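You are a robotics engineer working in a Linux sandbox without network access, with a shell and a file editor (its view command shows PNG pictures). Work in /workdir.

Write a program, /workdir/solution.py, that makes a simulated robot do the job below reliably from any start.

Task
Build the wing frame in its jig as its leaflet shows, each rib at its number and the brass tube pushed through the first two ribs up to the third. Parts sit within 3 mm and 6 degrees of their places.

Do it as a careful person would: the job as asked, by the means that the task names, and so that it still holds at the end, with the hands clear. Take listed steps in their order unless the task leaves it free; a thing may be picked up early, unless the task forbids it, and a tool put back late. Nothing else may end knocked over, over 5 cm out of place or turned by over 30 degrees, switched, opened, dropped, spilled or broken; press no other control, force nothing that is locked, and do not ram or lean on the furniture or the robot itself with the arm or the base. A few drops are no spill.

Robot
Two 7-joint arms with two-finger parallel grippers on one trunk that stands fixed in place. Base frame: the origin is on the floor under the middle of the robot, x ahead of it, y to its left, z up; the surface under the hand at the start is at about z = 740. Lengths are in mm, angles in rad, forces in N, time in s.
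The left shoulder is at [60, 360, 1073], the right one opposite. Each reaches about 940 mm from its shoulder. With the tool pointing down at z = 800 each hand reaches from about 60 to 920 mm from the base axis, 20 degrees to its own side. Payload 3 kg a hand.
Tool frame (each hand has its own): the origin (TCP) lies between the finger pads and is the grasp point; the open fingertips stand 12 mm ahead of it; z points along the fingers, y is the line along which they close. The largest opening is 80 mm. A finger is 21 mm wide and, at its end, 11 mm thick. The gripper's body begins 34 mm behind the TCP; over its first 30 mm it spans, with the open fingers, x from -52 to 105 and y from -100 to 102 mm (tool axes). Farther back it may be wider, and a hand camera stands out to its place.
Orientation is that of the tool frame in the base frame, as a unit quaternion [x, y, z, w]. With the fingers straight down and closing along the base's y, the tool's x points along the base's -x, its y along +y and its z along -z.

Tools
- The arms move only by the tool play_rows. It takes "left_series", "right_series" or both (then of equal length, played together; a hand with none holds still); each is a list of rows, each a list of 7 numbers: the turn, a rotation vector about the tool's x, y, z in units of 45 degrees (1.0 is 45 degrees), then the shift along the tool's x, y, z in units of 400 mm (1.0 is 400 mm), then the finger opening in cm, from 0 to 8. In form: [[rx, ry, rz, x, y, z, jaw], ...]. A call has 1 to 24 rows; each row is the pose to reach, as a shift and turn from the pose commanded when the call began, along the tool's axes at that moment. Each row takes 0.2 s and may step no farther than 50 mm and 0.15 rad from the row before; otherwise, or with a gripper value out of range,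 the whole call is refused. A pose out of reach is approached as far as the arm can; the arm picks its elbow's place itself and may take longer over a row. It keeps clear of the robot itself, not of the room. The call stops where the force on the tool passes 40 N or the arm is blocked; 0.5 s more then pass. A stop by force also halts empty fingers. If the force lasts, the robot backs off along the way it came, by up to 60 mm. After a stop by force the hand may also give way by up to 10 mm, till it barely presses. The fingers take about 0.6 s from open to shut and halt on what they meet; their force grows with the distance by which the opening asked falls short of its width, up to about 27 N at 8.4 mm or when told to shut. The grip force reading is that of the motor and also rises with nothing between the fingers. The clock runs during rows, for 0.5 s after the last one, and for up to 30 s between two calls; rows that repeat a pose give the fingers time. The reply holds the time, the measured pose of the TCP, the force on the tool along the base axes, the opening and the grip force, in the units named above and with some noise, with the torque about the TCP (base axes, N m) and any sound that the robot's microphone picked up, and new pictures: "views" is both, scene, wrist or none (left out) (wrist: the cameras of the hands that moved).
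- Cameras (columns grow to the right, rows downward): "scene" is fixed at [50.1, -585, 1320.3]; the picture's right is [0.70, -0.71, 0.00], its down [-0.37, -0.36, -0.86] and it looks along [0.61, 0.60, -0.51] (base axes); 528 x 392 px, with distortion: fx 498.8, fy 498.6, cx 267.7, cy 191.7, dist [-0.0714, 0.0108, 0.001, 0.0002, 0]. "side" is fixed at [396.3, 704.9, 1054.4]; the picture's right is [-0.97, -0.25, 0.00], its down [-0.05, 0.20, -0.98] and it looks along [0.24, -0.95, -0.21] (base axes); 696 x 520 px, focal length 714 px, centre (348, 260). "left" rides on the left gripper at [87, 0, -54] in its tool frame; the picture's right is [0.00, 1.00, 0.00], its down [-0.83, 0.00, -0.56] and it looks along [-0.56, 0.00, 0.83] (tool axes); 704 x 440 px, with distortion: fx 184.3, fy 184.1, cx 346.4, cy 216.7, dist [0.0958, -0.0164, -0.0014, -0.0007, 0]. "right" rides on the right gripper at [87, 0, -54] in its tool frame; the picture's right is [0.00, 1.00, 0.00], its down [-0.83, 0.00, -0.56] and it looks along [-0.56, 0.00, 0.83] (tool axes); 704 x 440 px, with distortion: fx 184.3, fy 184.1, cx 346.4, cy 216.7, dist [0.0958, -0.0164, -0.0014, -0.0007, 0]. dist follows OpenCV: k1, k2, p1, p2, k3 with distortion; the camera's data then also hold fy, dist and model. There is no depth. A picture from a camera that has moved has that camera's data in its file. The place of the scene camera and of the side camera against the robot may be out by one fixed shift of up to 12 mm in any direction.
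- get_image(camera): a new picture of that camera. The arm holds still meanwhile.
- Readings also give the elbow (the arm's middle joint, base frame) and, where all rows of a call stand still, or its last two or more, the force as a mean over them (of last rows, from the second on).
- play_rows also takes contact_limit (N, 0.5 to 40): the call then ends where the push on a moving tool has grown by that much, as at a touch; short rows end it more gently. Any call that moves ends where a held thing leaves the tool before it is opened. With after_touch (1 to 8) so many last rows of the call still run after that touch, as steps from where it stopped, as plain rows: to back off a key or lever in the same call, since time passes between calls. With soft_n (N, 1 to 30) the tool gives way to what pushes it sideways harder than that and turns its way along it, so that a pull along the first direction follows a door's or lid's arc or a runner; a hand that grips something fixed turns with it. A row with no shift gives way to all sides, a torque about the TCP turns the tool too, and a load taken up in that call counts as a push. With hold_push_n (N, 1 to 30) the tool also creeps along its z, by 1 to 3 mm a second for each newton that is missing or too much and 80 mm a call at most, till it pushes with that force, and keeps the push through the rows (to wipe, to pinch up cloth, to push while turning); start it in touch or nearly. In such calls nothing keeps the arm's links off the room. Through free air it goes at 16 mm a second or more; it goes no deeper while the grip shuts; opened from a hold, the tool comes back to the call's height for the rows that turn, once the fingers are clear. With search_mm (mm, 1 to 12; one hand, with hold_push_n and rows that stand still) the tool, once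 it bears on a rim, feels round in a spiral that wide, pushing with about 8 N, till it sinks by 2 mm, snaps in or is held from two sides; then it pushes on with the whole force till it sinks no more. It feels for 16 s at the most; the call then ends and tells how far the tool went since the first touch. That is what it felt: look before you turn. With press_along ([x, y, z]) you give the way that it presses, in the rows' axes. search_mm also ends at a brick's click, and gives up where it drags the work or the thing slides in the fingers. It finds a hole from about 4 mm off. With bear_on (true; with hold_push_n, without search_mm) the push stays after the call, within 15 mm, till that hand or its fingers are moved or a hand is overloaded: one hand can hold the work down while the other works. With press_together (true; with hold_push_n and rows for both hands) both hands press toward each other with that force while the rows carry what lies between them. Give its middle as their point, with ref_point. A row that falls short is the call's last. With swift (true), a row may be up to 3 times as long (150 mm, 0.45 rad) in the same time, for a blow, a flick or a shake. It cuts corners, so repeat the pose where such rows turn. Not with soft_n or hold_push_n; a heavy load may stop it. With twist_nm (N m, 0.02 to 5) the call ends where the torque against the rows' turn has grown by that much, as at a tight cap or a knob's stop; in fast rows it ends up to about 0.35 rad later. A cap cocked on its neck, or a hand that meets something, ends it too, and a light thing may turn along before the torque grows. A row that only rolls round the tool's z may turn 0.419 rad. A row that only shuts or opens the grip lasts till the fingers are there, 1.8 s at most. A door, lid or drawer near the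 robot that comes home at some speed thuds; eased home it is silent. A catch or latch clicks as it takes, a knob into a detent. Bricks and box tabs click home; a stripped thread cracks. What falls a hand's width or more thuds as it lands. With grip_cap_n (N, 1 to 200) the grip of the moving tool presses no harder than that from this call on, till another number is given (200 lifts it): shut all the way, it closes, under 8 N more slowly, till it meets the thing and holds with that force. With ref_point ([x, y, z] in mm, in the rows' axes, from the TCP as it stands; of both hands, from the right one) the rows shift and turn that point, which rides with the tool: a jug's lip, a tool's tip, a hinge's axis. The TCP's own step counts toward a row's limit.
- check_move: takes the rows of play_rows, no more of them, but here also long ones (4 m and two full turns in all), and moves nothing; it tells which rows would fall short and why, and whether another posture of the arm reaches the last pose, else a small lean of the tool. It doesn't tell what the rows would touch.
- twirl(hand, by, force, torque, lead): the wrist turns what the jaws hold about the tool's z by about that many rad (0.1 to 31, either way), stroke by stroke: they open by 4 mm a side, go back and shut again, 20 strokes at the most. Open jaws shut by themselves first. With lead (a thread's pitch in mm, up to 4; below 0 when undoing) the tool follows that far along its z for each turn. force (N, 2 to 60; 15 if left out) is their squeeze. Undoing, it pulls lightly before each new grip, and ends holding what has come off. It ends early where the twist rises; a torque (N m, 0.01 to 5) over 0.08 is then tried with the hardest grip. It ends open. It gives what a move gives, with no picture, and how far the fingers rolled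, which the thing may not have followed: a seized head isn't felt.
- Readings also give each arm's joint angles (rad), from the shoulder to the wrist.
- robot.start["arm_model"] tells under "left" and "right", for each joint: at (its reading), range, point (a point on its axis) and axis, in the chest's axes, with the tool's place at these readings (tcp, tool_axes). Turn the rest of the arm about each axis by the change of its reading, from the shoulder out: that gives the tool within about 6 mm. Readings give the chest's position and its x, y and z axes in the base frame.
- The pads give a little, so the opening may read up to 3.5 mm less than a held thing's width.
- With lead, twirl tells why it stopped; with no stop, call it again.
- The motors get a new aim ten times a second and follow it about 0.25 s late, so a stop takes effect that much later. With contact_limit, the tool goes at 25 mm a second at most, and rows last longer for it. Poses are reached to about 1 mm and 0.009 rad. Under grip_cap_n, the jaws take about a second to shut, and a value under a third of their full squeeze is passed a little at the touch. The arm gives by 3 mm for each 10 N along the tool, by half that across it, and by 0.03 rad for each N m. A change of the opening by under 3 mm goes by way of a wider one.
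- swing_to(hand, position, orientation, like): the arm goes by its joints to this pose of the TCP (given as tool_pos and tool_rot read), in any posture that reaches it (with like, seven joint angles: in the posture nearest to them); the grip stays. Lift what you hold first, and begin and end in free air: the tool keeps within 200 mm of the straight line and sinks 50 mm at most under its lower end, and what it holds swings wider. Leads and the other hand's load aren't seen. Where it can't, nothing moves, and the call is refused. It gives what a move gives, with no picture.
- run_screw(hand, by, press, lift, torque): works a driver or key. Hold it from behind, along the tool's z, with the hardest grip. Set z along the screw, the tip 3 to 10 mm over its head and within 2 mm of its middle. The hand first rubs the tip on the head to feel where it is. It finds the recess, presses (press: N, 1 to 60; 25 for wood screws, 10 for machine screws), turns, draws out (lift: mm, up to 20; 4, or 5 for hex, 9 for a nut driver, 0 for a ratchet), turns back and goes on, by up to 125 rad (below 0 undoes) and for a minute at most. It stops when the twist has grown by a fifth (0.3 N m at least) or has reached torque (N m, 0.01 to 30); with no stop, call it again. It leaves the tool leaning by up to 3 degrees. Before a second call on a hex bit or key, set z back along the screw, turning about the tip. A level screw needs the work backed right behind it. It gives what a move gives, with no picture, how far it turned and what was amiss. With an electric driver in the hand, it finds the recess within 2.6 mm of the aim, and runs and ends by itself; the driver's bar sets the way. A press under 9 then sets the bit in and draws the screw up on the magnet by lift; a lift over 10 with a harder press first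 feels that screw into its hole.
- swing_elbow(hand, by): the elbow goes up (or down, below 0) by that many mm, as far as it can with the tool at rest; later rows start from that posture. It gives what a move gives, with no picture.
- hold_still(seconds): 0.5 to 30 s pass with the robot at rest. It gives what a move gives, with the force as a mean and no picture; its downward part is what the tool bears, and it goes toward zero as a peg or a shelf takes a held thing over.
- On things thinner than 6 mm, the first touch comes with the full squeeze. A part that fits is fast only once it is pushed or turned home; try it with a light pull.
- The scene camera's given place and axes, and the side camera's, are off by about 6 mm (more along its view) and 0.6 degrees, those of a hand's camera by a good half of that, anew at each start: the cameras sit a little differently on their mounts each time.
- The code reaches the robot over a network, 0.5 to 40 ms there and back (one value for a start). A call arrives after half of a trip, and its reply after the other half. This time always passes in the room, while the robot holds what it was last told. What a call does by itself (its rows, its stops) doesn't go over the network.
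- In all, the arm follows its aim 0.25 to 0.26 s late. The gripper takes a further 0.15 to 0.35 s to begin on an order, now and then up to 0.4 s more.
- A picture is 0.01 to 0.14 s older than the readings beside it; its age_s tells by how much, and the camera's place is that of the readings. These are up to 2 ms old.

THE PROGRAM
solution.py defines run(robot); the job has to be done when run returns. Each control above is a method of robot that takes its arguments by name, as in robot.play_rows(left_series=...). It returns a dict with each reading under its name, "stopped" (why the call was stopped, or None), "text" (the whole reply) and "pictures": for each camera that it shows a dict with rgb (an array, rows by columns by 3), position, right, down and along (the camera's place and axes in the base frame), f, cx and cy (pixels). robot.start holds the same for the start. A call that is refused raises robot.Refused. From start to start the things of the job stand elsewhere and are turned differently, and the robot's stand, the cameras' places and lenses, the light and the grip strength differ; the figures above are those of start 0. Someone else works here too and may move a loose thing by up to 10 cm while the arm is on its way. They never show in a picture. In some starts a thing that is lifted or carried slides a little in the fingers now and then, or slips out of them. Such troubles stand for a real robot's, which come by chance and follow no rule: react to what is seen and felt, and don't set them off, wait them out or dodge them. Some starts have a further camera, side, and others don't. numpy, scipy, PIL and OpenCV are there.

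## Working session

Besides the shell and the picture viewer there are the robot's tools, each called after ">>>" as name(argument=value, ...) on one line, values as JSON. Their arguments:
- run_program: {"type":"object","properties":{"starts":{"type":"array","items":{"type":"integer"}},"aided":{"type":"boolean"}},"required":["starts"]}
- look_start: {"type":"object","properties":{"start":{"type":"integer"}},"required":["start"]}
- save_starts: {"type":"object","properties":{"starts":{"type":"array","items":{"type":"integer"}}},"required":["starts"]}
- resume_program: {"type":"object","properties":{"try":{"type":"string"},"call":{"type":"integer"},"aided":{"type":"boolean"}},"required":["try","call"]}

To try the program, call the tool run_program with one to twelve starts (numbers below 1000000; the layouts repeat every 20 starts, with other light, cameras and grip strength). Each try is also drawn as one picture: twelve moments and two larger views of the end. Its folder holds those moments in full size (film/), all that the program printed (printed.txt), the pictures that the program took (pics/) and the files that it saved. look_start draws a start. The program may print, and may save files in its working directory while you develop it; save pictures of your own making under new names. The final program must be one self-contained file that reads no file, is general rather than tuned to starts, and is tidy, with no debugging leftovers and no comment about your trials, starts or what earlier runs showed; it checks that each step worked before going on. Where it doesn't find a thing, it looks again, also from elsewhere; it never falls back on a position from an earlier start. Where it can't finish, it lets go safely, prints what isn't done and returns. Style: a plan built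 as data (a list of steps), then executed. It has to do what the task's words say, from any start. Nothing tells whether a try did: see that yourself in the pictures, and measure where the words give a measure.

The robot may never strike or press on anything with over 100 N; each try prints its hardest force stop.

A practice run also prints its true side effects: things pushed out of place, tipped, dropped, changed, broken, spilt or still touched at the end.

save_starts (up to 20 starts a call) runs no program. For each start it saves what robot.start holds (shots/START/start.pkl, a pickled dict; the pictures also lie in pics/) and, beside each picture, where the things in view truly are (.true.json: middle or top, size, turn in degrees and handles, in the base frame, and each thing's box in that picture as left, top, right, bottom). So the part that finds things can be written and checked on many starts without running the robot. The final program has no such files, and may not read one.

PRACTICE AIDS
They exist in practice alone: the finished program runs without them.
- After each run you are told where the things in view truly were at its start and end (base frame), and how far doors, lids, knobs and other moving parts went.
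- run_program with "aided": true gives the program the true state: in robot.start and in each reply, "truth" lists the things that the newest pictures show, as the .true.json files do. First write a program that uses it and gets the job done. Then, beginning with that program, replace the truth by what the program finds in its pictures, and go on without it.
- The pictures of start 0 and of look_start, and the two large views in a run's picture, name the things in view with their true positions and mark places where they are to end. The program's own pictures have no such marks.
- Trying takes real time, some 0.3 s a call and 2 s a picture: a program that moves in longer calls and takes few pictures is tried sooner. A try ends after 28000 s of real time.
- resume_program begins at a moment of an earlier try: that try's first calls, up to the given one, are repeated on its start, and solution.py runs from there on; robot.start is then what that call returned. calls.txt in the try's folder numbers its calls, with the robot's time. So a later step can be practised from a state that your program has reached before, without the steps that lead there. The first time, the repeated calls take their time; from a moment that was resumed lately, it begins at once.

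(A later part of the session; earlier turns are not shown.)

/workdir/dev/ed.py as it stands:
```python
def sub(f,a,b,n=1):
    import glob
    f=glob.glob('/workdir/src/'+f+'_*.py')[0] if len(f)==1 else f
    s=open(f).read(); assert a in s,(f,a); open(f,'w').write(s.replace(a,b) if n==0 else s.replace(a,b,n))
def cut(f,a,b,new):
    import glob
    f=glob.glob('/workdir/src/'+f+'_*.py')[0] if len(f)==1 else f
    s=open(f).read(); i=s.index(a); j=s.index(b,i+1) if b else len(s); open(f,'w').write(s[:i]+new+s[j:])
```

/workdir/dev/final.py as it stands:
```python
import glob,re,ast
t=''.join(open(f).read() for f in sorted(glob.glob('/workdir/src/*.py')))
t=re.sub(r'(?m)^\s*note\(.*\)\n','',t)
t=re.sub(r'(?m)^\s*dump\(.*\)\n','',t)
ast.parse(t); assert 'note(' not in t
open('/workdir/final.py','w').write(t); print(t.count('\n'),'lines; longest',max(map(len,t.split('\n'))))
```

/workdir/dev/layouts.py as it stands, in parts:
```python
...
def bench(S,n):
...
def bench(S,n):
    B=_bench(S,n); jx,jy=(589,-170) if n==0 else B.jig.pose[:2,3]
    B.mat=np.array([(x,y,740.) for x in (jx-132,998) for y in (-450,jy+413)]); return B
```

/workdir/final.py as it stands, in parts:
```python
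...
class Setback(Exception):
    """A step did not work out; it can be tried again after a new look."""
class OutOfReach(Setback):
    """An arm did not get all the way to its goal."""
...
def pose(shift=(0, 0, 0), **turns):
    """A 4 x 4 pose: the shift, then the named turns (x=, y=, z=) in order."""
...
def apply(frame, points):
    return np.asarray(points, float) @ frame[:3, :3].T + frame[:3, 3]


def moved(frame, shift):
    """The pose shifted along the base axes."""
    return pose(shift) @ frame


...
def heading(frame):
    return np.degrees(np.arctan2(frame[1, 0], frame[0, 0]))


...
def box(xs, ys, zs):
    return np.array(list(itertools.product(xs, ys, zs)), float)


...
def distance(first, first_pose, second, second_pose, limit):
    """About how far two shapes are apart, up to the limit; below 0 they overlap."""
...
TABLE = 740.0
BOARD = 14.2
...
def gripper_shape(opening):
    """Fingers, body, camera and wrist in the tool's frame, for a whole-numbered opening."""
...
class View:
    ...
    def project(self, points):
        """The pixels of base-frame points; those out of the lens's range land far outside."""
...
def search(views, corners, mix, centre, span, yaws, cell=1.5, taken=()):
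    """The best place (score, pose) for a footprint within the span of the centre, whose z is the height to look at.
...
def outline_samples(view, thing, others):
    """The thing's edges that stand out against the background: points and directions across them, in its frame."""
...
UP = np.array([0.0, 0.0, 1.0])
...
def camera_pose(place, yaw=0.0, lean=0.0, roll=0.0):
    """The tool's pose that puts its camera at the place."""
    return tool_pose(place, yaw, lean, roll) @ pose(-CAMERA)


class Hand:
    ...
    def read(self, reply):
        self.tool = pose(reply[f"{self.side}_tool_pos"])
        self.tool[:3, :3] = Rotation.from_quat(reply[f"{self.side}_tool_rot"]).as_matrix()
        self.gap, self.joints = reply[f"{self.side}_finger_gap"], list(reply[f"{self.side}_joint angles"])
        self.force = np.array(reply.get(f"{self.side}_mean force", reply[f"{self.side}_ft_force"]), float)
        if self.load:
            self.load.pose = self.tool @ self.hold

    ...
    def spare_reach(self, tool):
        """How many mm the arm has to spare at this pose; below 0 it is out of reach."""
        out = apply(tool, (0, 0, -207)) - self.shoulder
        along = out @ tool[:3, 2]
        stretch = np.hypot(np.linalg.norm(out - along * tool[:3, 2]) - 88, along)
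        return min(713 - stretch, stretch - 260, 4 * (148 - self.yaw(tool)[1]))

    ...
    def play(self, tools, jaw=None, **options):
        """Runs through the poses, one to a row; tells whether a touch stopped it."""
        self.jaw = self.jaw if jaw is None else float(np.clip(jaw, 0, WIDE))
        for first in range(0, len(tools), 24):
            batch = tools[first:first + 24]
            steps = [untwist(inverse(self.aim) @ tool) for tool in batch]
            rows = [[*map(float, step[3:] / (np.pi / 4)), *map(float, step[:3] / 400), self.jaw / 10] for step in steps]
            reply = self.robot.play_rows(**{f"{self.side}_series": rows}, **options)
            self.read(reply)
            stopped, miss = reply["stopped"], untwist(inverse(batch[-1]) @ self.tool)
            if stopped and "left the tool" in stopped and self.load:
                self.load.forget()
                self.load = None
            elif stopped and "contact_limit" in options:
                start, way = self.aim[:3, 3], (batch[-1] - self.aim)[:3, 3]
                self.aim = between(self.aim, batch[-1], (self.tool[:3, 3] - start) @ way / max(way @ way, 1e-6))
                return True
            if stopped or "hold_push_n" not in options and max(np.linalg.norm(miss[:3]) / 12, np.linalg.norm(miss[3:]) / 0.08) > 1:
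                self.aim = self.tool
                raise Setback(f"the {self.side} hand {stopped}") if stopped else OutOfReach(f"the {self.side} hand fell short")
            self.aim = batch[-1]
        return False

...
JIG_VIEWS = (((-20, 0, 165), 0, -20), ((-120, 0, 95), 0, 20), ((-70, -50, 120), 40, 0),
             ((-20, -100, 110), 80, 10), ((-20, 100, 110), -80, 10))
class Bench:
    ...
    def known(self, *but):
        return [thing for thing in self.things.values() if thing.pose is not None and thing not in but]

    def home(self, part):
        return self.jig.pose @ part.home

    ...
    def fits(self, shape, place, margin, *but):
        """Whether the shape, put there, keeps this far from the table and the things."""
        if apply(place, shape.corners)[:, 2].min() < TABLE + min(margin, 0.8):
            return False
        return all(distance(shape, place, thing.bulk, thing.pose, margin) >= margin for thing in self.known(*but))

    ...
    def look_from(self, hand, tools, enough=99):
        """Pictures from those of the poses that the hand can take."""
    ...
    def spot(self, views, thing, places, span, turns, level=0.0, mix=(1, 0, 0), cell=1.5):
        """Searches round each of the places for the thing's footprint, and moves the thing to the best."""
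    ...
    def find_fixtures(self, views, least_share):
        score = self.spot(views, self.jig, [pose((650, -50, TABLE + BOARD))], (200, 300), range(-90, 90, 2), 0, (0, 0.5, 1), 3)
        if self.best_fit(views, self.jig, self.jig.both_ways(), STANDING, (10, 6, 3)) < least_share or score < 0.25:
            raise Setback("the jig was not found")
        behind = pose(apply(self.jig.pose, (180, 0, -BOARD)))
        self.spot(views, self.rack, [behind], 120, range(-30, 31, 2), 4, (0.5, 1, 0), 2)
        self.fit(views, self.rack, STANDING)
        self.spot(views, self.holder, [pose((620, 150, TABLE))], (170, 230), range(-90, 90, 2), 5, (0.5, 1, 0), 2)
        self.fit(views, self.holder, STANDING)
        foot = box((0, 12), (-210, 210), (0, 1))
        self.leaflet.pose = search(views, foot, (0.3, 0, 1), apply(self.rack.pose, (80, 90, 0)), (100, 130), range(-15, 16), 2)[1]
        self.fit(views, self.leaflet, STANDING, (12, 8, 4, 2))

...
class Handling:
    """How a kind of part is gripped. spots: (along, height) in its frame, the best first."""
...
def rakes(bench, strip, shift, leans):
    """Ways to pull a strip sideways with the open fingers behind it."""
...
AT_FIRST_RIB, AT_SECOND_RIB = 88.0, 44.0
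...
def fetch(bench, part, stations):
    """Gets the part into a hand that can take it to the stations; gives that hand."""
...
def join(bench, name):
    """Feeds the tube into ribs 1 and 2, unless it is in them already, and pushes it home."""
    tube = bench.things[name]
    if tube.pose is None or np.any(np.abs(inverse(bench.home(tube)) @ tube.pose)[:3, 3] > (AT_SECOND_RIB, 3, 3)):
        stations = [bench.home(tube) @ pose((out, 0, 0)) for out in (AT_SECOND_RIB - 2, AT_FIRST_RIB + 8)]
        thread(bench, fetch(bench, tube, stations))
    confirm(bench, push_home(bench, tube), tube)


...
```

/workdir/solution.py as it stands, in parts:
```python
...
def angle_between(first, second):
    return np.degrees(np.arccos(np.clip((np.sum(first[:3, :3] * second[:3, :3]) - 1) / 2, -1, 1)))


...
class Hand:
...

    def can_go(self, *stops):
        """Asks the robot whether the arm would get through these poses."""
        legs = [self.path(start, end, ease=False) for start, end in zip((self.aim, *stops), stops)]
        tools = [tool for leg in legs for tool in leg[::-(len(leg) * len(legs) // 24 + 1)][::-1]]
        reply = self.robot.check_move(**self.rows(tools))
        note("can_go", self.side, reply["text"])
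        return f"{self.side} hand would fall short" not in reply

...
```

View /workdir/pics/leaf3.png

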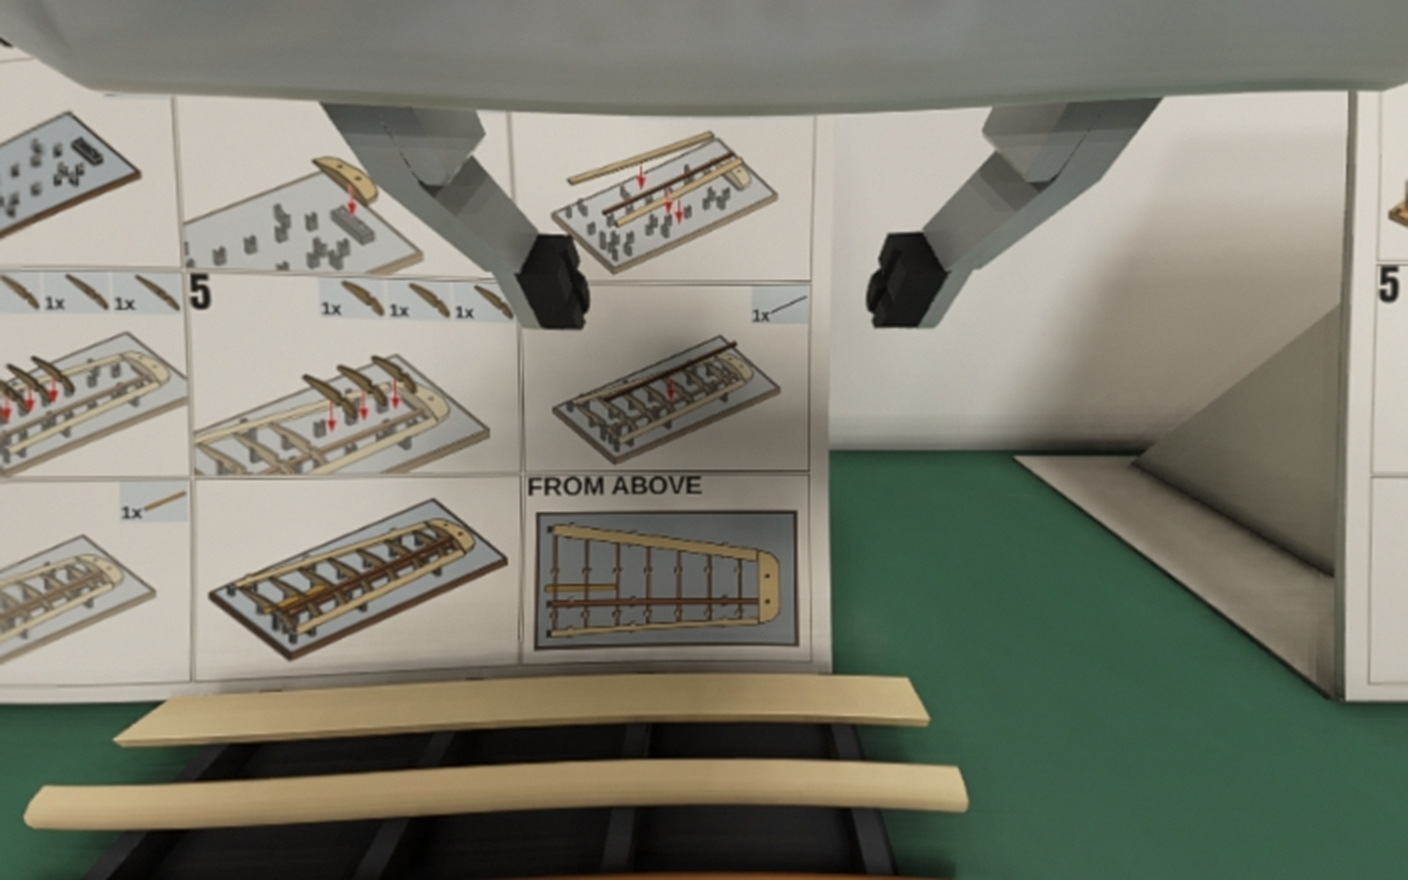

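View /workdir/pics/leaf5.png

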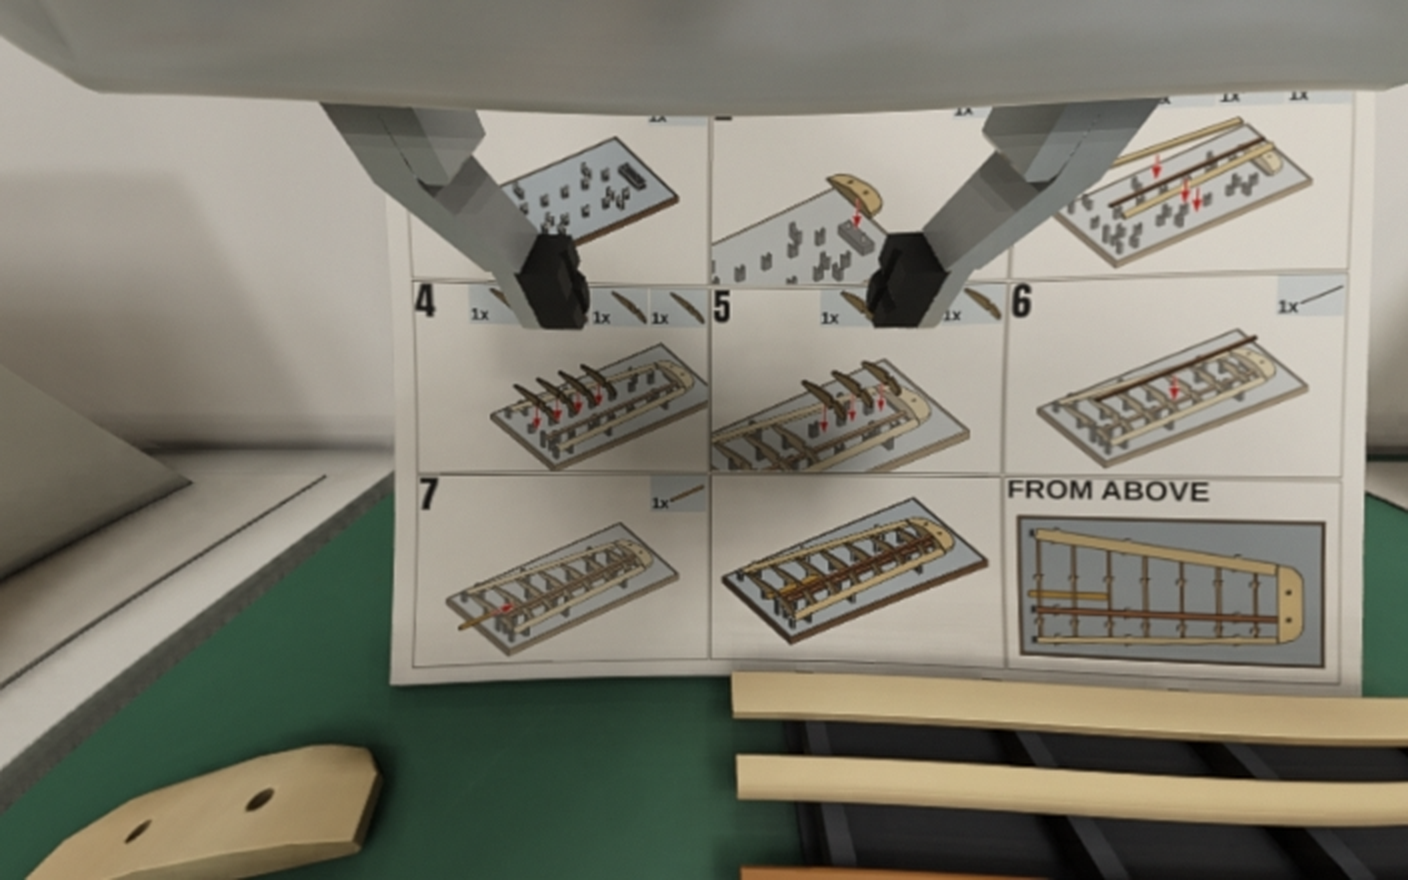

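```bash
cd /workdir; python dev/final.py; cat > dev/lint.py <<'E'
import ast,sys,re,builtins,collections
src=open(sys.argv[1]).read(); t=ast.parse(src)
loads=collections.Counter(n.id for n in ast.walk(t) if isinstance(n,ast.Name) and isinstance(n.ctx,ast.Load))
attrs=collections.Counter(n.attr for n in ast.walk(t) if isinstance(n,ast.Attribute) and isinstance(n.ctx,ast.Load))
for n in t.body:
    if isinstance(n,(ast.FunctionDef,ast.ClassDef)) and not loads[n.name]: print('unused def',n.name)
    if isinstance(n,ast.Assign):
        for m in ast.walk(n):
            if isinstance(m,ast.Name) and isinstance(m.ctx,ast.Store) and not loads[m.id]: print('unused const',m.id)
    if isinstance(n,(ast.Import,ast.ImportFrom)):
        for a in n.names:
            if not loads[(a.asname or a.name)]: print('unused import',a.name)
    if isinstance(n,ast.ClassDef):
        for m in n.body:
            if isinstance(m,ast.FunctionDef) and not attrs[m.name] and not m.name.startswith('__'): print('unused method',n.name,m.name)
            if isinstance(m,ast.AnnAssign) and not attrs[m.target.id]: print('unused field',n.name,m.target.id)
for n in ast.walk(t):
    if isinstance(n,ast.Attribute) and isinstance(n.ctx,ast.Store) and not attrs[n.attr]: print('unused attr',n.attr,n.lineno)
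    if isinstance(n,ast.FunctionDef):
        L={m.id for m in ast.walk(n) if isinstance(m,ast.Name) and isinstance(m.ctx,ast.Load)}
        for m in ast.walk(n):
            if isinstance(m,ast.Name) and isinstance(m.ctx,ast.Store) and m.id not in L and m.id!='_': print('unused var',n.name,m.id,m.lineno)
        for a in n.args.args:
            if a.arg not in L and a.arg!='self': print('unused arg',n.name,a.arg)
stores={n.id for n in ast.walk(t) if isinstance(n,ast.Name) and isinstance(n.ctx,ast.Store)}|{n.name for n in ast.walk(t) if isinstance(n,(ast.FunctionDef,ast.ClassDef,ast.ExceptHandler))}|{a.arg for a in ast.walk(t) if isinstance(a,ast.arg)}|{(a.asname or a.name) for a in ast.walk(t) if isinstance(a,ast.alias)}
print('undefined',[k for k in loads if k not in stores and not hasattr(builtins,k)])
print('long',[(i+1,len(l)) for i,l in enumerate(src.split('\n')) if len(l)>125])
E
python dev/lint.py final.py; grep -n -i -E 'truth|debug|trial|start [0-9]|open\(|pickle|TODO' final.py
```

```text
1944 lines; longest 132
unused def run
undefined []
long [(614, 131), (740, 131), (742, 127), (949, 130), (990, 127), (999, 130), (1365, 129), (1393, 130), (1495, 128), (1877, 132)]
1361:def push_into_open(bench, part):
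1363:    def is_open(shift, margin):
1368:    if part.kind != "rib" or not part.is_down or is_open(0, 2):
1371:    pushes = (choose_push(bench, part, shift) for shift in sorted(shifts, key=np.linalg.norm) if is_open(shift, 5))
1628:    if push := push_into_open(bench, part):
```

```bash
cd /workdir; for n in 614 740 742 949 990 999 1365 1393 1495 1877; do sed -n "${n}p" final.py; done; awk 'length>120' final.py | wc -l; cat dev/ed.py
```

```text
                slope = np.stack([np.sum((view.project(placed + step) - now) * normals, 1) for step in 0.01 * np.eye(3)], 1) / 0.01
            if stopped or "hold_push_n" not in options and max(np.linalg.norm(miss[:3]) / 12, np.linalg.norm(miss[3:]) / 0.08) > 1:
                raise Setback(f"the {self.side} hand {stopped}") if stopped else OutOfReach(f"the {self.side} hand fell short")
            results.append((share - (0 if favoured is None else angle_between(favoured, thing.pose) / leeway), share, thing.pose))
        score = self.spot(views, self.jig, [pose((650, -50, TABLE + BOARD))], (200, 300), range(-90, 90, 2), 0, (0, 0.5, 1), 3)
        self.leaflet.pose = search(views, foot, (0.3, 0, 1), apply(self.rack.pose, (80, 90, 0)), (100, 130), range(-15, 16), 2)[1]
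        return any(max(hand.spare_reach(tool) for hand in bench.hands) > 10 and bench.fits(gripper_shape(26), tool, margin, part)
    return all(distance(part.shape, moved(source, up * UP), other.shape, other.pose, 1) > (-2.2 if other in bench.built else -0.8)
    if len(outline_samples(view, part, others)[0]) > 15 and (share < 0.4 or np.linalg.norm((seen.pose - part.pose)[:3, 3]) > 4):
        views += bench.look_from(bench.hands[0], [bench.jig.pose @ pose((0, y, 0)) @ camera_pose(*view) for view in JIG_VIEWS[1:4]])
26
def sub(f,a,b,n=1):
    import glob
    f=glob.glob('/workdir/src/'+f+'_*.py')[0] if len(f)==1 else f
    s=open(f).read(); assert a in s,(f,a); open(f,'w').write(s.replace(a,b) if n==0 else s.replace(a,b,n))
def cut(f,a,b,new):
    import glob
    f=glob.glob('/workdir/src/'+f+'_*.py')[0] if len(f)==1 else f
    s=open(f).read(); i=s.index(a); j=s.index(b,i+1) if b else len(s); open(f,'w').write(s[:i]+new+s[j:])
```

```bash
cd /workdir; awk 'length>120{print FILENAME": "$0}' src/*.py | grep -v 'note('
```

```text
src/b_models.py:     corners = [(nose + (tail - nose) * share, y, z * scale) for y, nose, tail, scale in sections for share, z in profile]
src/c_vision.py:         """This view with all blanked out that lies beyond the border or within the outlines, given as base-frame points."""
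src/c_vision.py:     best = np.argmax(peaks * (np.abs(offsets) <= reach) * (1 - 0.5 * np.abs(offsets) / reach), 1).clip(1, len(offsets) - 2)
src/c_vision.py:                 slope = np.stack([np.sum((view.project(placed + step) - now) * normals, 1) for step in 0.01 * np.eye(3)], 1) / 0.01
src/d_hand.py:         return {f"{self.side}_series": [[*map(float, step[3:] / (np.pi / 4)), *map(float, step[:3] / 400), self.jaw / 10]
src/d_hand.py:             if stopped or "hold_push_n" not in options and max(np.linalg.norm(miss[:3]) / 12, np.linalg.norm(miss[3:]) / 0.08) > 1:
src/d_hand.py:                 raise Setback(f"the {self.side} hand {stopped}") if stopped else OutOfReach(f"the {self.side} hand fell short")
src/d_hand.py:             if np.hypot(*miss[:2]) < tolerance and abs(miss[2]) < 2 * tolerance and np.abs(miss[3:]).max() < tolerance / 100:
src/e_bench.py:         """Takes the hand to the goal by a clear way; to be alone, it waits for the other one, if empty, to make room."""
src/e_bench.py:             results.append((share - (0 if favoured is None else angle_between(favoured, thing.pose) / leeway), share, thing.pose))
src/e_bench.py:         score = self.spot(views, self.jig, [pose((650, -50, TABLE + BOARD))], (200, 300), range(-90, 90, 2), 0, (0, 0.5, 1), 3)
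src/e_bench.py:         self.leaflet.pose = search(views, foot, (0.3, 0, 1), apply(self.rack.pose, (80, 90, 0)), (100, 130), range(-15, 16), 2)[1]
src/e_bench.py:             scores = np.array([[search(views, rib.shape.corners, (1, 0, 0), slot[:3, 3] + (0, 0, 4), 3, [heading(slot)])[0]
src/e_bench.py:             self.spot(views, part, [pose((700, 50, z)) for z in (TABLE, TABLE + BOARD)], (220, 330), range(0, 360, 4), 4)
src/e_bench.py:         outlines = [apply(thing.pose, thing.shape.points) for thing in self.known(part, self.jig, self.holder, self.rack)]
src/e_bench.py:             score, place = search(views, apply(lying, part.shape.corners), (1, 0, 0), (*centre[:2], TABLE + level), span,
src/f_grip.py:     "strip": Handling(((-56.3, 9.5), (-12.3, 9.5), (-98, 9.5), (75.7, 9.5)), (0, 3, -3, 6, -6, 9, -9, 12, -12), 0.3, 20),
src/f_grip.py:     """How a part is taken: by the grip from the source pose, after a push by the shift if need be, then down the rungs."""
src/f_grip.py:         ways = itertools.chain(rakes(bench, part, shift, (1e-3, 8, 16, 20, 25)), ways, rakes(bench, part, shift, (35, 45)))
src/f_grip.py:         return any(max(hand.spare_reach(tool) for hand in bench.hands) > 10 and bench.fits(gripper_shape(26), tool, margin, part)
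src/f_grip.py:     return all(distance(part.shape, moved(source, up * UP), other.shape, other.pose, 1) > (-2.2 if other in bench.built else -0.8)
src/g_steps.py:     if len(outline_samples(view, part, others)[0]) > 15 and (share < 0.4 or np.linalg.norm((seen.pose - part.pose)[:3, 3]) > 4):
src/g_steps.py:     """Stands the shut fingers just over the lower spar's outer cradle on their side, so that it cannot be levered out."""
src/g_steps.py:     """Looks whether the part, which the hand may just have left, is at this place in the jig; if so, it counts as built."""
src/h_plan.py:         hand = fetch(bench, tube, [bench.home(tube) @ pose((out, 0, 0)) for out in (AT_SECOND_RIB - 2, AT_FIRST_RIB + 8)])
src/h_plan.py:         views += bench.look_from(bench.hands[0], [bench.jig.pose @ pose((0, y, 0)) @ camera_pose(*view) for view in JIG_VIEWS[1:4]])
```

```bash
cd /workdir/dev; cat > e10.py <<'E'
from ed import *
sub('b','''    corners = [(nose + (tail - nose) * share, y, z * scale) for y, nose, tail, scale in sections for share, z in profile]
''','''    corners = [(nose + (tail - nose) * share, y, z * scale)
               for y, nose, tail, scale in sections for share, z in profile]
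''')
sub('c','"""This view with all blanked out that lies beyond the border or within the outlines, given as base-frame points."""','"""This view without what lies beyond the border or within the outlines, all given as base-frame points."""')
sub('c','''    best = np.argmax(peaks * (np.abs(offsets) <= reach) * (1 - 0.5 * np.abs(offsets) / reach), 1).clip(1, len(offsets) - 2)
''','''    nearness = (np.abs(offsets) <= reach) * (1 - 0.5 * np.abs(offsets) / reach)
    best = np.argmax(peaks * nearness, 1).clip(1, len(offsets) - 2)
''')
sub('c','''                slope = np.stack([np.sum((view.project(placed + step) - now) * normals, 1) for step in 0.01 * np.eye(3)], 1) / 0.01
''','''                slope = np.stack([np.sum((view.project(placed + step) - now) * normals, 1)
                                  for step in 0.01 * np.eye(3)], 1) / 0.01
''')
cut('d','''        return {f"{self.side}_series": [[''','''    def can_go''','''        rows = [[*map(float, step[3:] / (np.pi / 4)), *map(float, step[:3] / 400), self.jaw / 10] for step in steps]
        return {f"{self.side}_series": rows}

''')
sub('d','''            if stopped or "hold_push_n" not in options and max(np.linalg.norm(miss[:3]) / 12, np.linalg.norm(miss[3:]) / 0.08) > 1:
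''','''            short = np.linalg.norm(miss[:3]) > 12 or np.linalg.norm(miss[3:]) > 0.08
            if stopped or short and "hold_push_n" not in options:
''')
sub('d','''                raise Setback(f"the {self.side} hand {stopped}") if stopped else OutOfReach(f"the {self.side} hand fell short")
''','''                raise (Setback if stopped else OutOfReach)(f"the {self.side} hand {stopped or 'fell short'}")
''')
sub('d','''            if np.hypot(*miss[:2]) < tolerance and abs(miss[2]) < 2 * tolerance and np.abs(miss[3:]).max() < tolerance / 100:
''','''            if max(np.hypot(*miss[:2]), abs(miss[2]) / 2, 100 * np.abs(miss[3:]).max()) < tolerance:
''')
sub('e','"""Takes the hand to the goal by a clear way; to be alone, it waits for the other one, if empty, to make room."""','"""Takes the hand to the goal by a clear way. To be alone, it first parks the other one if that is empty."""')
sub('e','''            results.append((share - (0 if favoured is None else angle_between(favoured, thing.pose) / leeway), share, thing.pose))
''','''            turn = 0 if favoured is None else angle_between(favoured, thing.pose)
            results.append((share - turn / leeway, share, thing.pose))
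''')
sub('e','''        score = self.spot(views, self.jig, [pose((650, -50, TABLE + BOARD))], (200, 300), range(-90, 90, 2), 0, (0, 0.5, 1), 3)
''','''        ahead = pose((650, -50, TABLE + BOARD))
        score = self.spot(views, self.jig, [ahead], (200, 300), range(-90, 90, 2), 0, (0, 0.5, 1), 3)
''')
sub('e','''        foot = box((0, 12), (-210, 210), (0, 1))
        self.leaflet.pose = search(views, foot, (0.3, 0, 1), apply(self.rack.pose, (80, 90, 0)), (100, 130), range(-15, 16), 2)[1]
''','''        foot, at_the_back = box((0, 12), (-210, 210), (0, 1)), apply(self.rack.pose, (80, 90, 0))
        self.leaflet.pose = search(views, foot, (0.3, 0, 1), at_the_back, (100, 130), range(-15, 16), 2)[1]
''')
sub('e','''            scores = np.array([[search(views, rib.shape.corners, (1, 0, 0), slot[:3, 3] + (0, 0, 4), 3, [heading(slot)])[0]
''','''            scores = np.array([[search(views, rib.shape.corners, (1, 0, 0), slot[:3, 3] + 4 * UP, 3, [heading(slot)])[0]
''')
sub('e','''            self.spot(views, part, [pose((700, 50, z)) for z in (TABLE, TABLE + BOARD)], (220, 330), range(0, 360, 4), 4)
''','''            places = [pose((700, 50, z)) for z in (TABLE, TABLE + BOARD)]
            self.spot(views, part, places, (220, 330), range(0, 360, 4), 4)
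''')
sub('e','''        outlines = [apply(thing.pose, thing.shape.points) for thing in self.known(part, self.jig, self.holder, self.rack)]
''','''        others = self.known(part, self.jig, self.holder, self.rack)
        outlines = [apply(thing.pose, thing.shape.points) for thing in others]
''')
sub('e','''            score, place = search(views, apply(lying, part.shape.corners), (1, 0, 0), (*centre[:2], TABLE + level), span,
                                  range(''','''            score, place = search(views, apply(lying, part.shape.corners), (1, 0, 0), (*centre[:2], TABLE + level),
                                  span, range(''')
sub('f','''    "strip": Handling(((-56.3, 9.5), (-12.3, 9.5), (-98, 9.5), (75.7, 9.5)), (0, 3, -3, 6, -6, 9, -9, 12, -12), 0.3, 20),
''','''    "strip": Handling(((-56.3, 9.5), (-12.3, 9.5), (-98, 9.5), (75.7, 9.5)),
                      (0, 3, -3, 6, -6, 9, -9, 12, -12), 0.3, 20),
''')
sub('f','"""How a part is taken: by the grip from the source pose, after a push by the shift if need be, then down the rungs."""','"""How a part is taken: after a push by the shift if need be, by the grip from the source, then down the rungs."""')
sub('f','''        ways = itertools.chain(rakes(bench, part, shift, (1e-3, 8, 16, 20, 25)), ways, rakes(bench, part, shift, (35, 45)))
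''','''        steep, flat = (rakes(bench, part, shift, leans) for leans in ((1e-3, 8, 16, 20, 25), (35, 45)))
        ways = itertools.chain(steep, ways, flat)
''')
sub('f','''        return any(max(hand.spare_reach(tool) for hand in bench.hands) > 10 and bench.fits(gripper_shape(26), tool, margin, part)
                   for tool in tools)
''','''        return any(max(hand.spare_reach(tool) for hand in bench.hands) > 10
                   and bench.fits(gripper_shape(26), tool, margin, part) for tool in tools)
''')
sub('f','''    return all(distance(part.shape, moved(source, up * UP), other.shape, other.pose, 1) > (-2.2 if other in bench.built else -0.8)
               for other in bench.known(part) if other.kind != "fixture" for up in (5, 10, 15, 22))
''','''    leasts = {other: -2.2 if other in bench.built else -0.8 for other in bench.known(part) if other.kind != "fixture"}
    return all(distance(part.shape, moved(source, up * UP), other.shape, other.pose, 1) > least
               for other, least in leasts.items() for up in (5, 10, 15, 22))
''')
sub('g','''    if len(outline_samples(view, part, others)[0]) > 15 and (share < 0.4 or np.linalg.norm((seen.pose - part.pose)[:3, 3]) > 4):
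''','''    in_sight = len(outline_samples(view, part, others)[0]) > 15
    if in_sight and (share < 0.4 or np.linalg.norm((seen.pose - part.pose)[:3, 3]) > 4):
''')
sub('g','"""Stands the shut fingers just over the lower spar\'s outer cradle on their side, so that it cannot be levered out."""','"""Stands the shut fingers just over the lower spar at its outer cradle, so that it cannot be levered out."""')
sub('g','"""Looks whether the part, which the hand may just have left, is at this place in the jig; if so, it counts as built."""','"""Counts the part as built if it is seen at this place in the jig; the hand, if given, has just left it."""')
sub('h','''        hand = fetch(bench, tube, [bench.home(tube) @ pose((out, 0, 0)) for out in (AT_SECOND_RIB - 2, AT_FIRST_RIB + 8)])
''','''        stations = [bench.home(tube) @ pose((out, 0, 0)) for out in (AT_SECOND_RIB - 2, AT_FIRST_RIB + 8)]
        hand = fetch(bench, tube, stations)
''')
sub('h','''        views += bench.look_from(bench.hands[0], [bench.jig.pose @ pose((0, y, 0)) @ camera_pose(*view) for view in JIG_VIEWS[1:4]])
''','''        middle = bench.jig.pose @ pose((0, y, 0))
        views += bench.look_from(bench.hands[0], [middle @ camera_pose(*view) for view in JIG_VIEWS[1:4]])
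''')
E
PYTHONPATH=. python e10.py; cd ..; python dev/final.py; python dev/lint.py final.py; awk 'length>120' final.py; cp final.py solution.py; python -m py_compile solution.py; cp final.py final_051.py
```

```text
1958 lines; longest 120
unused def run
undefined []
long []
```

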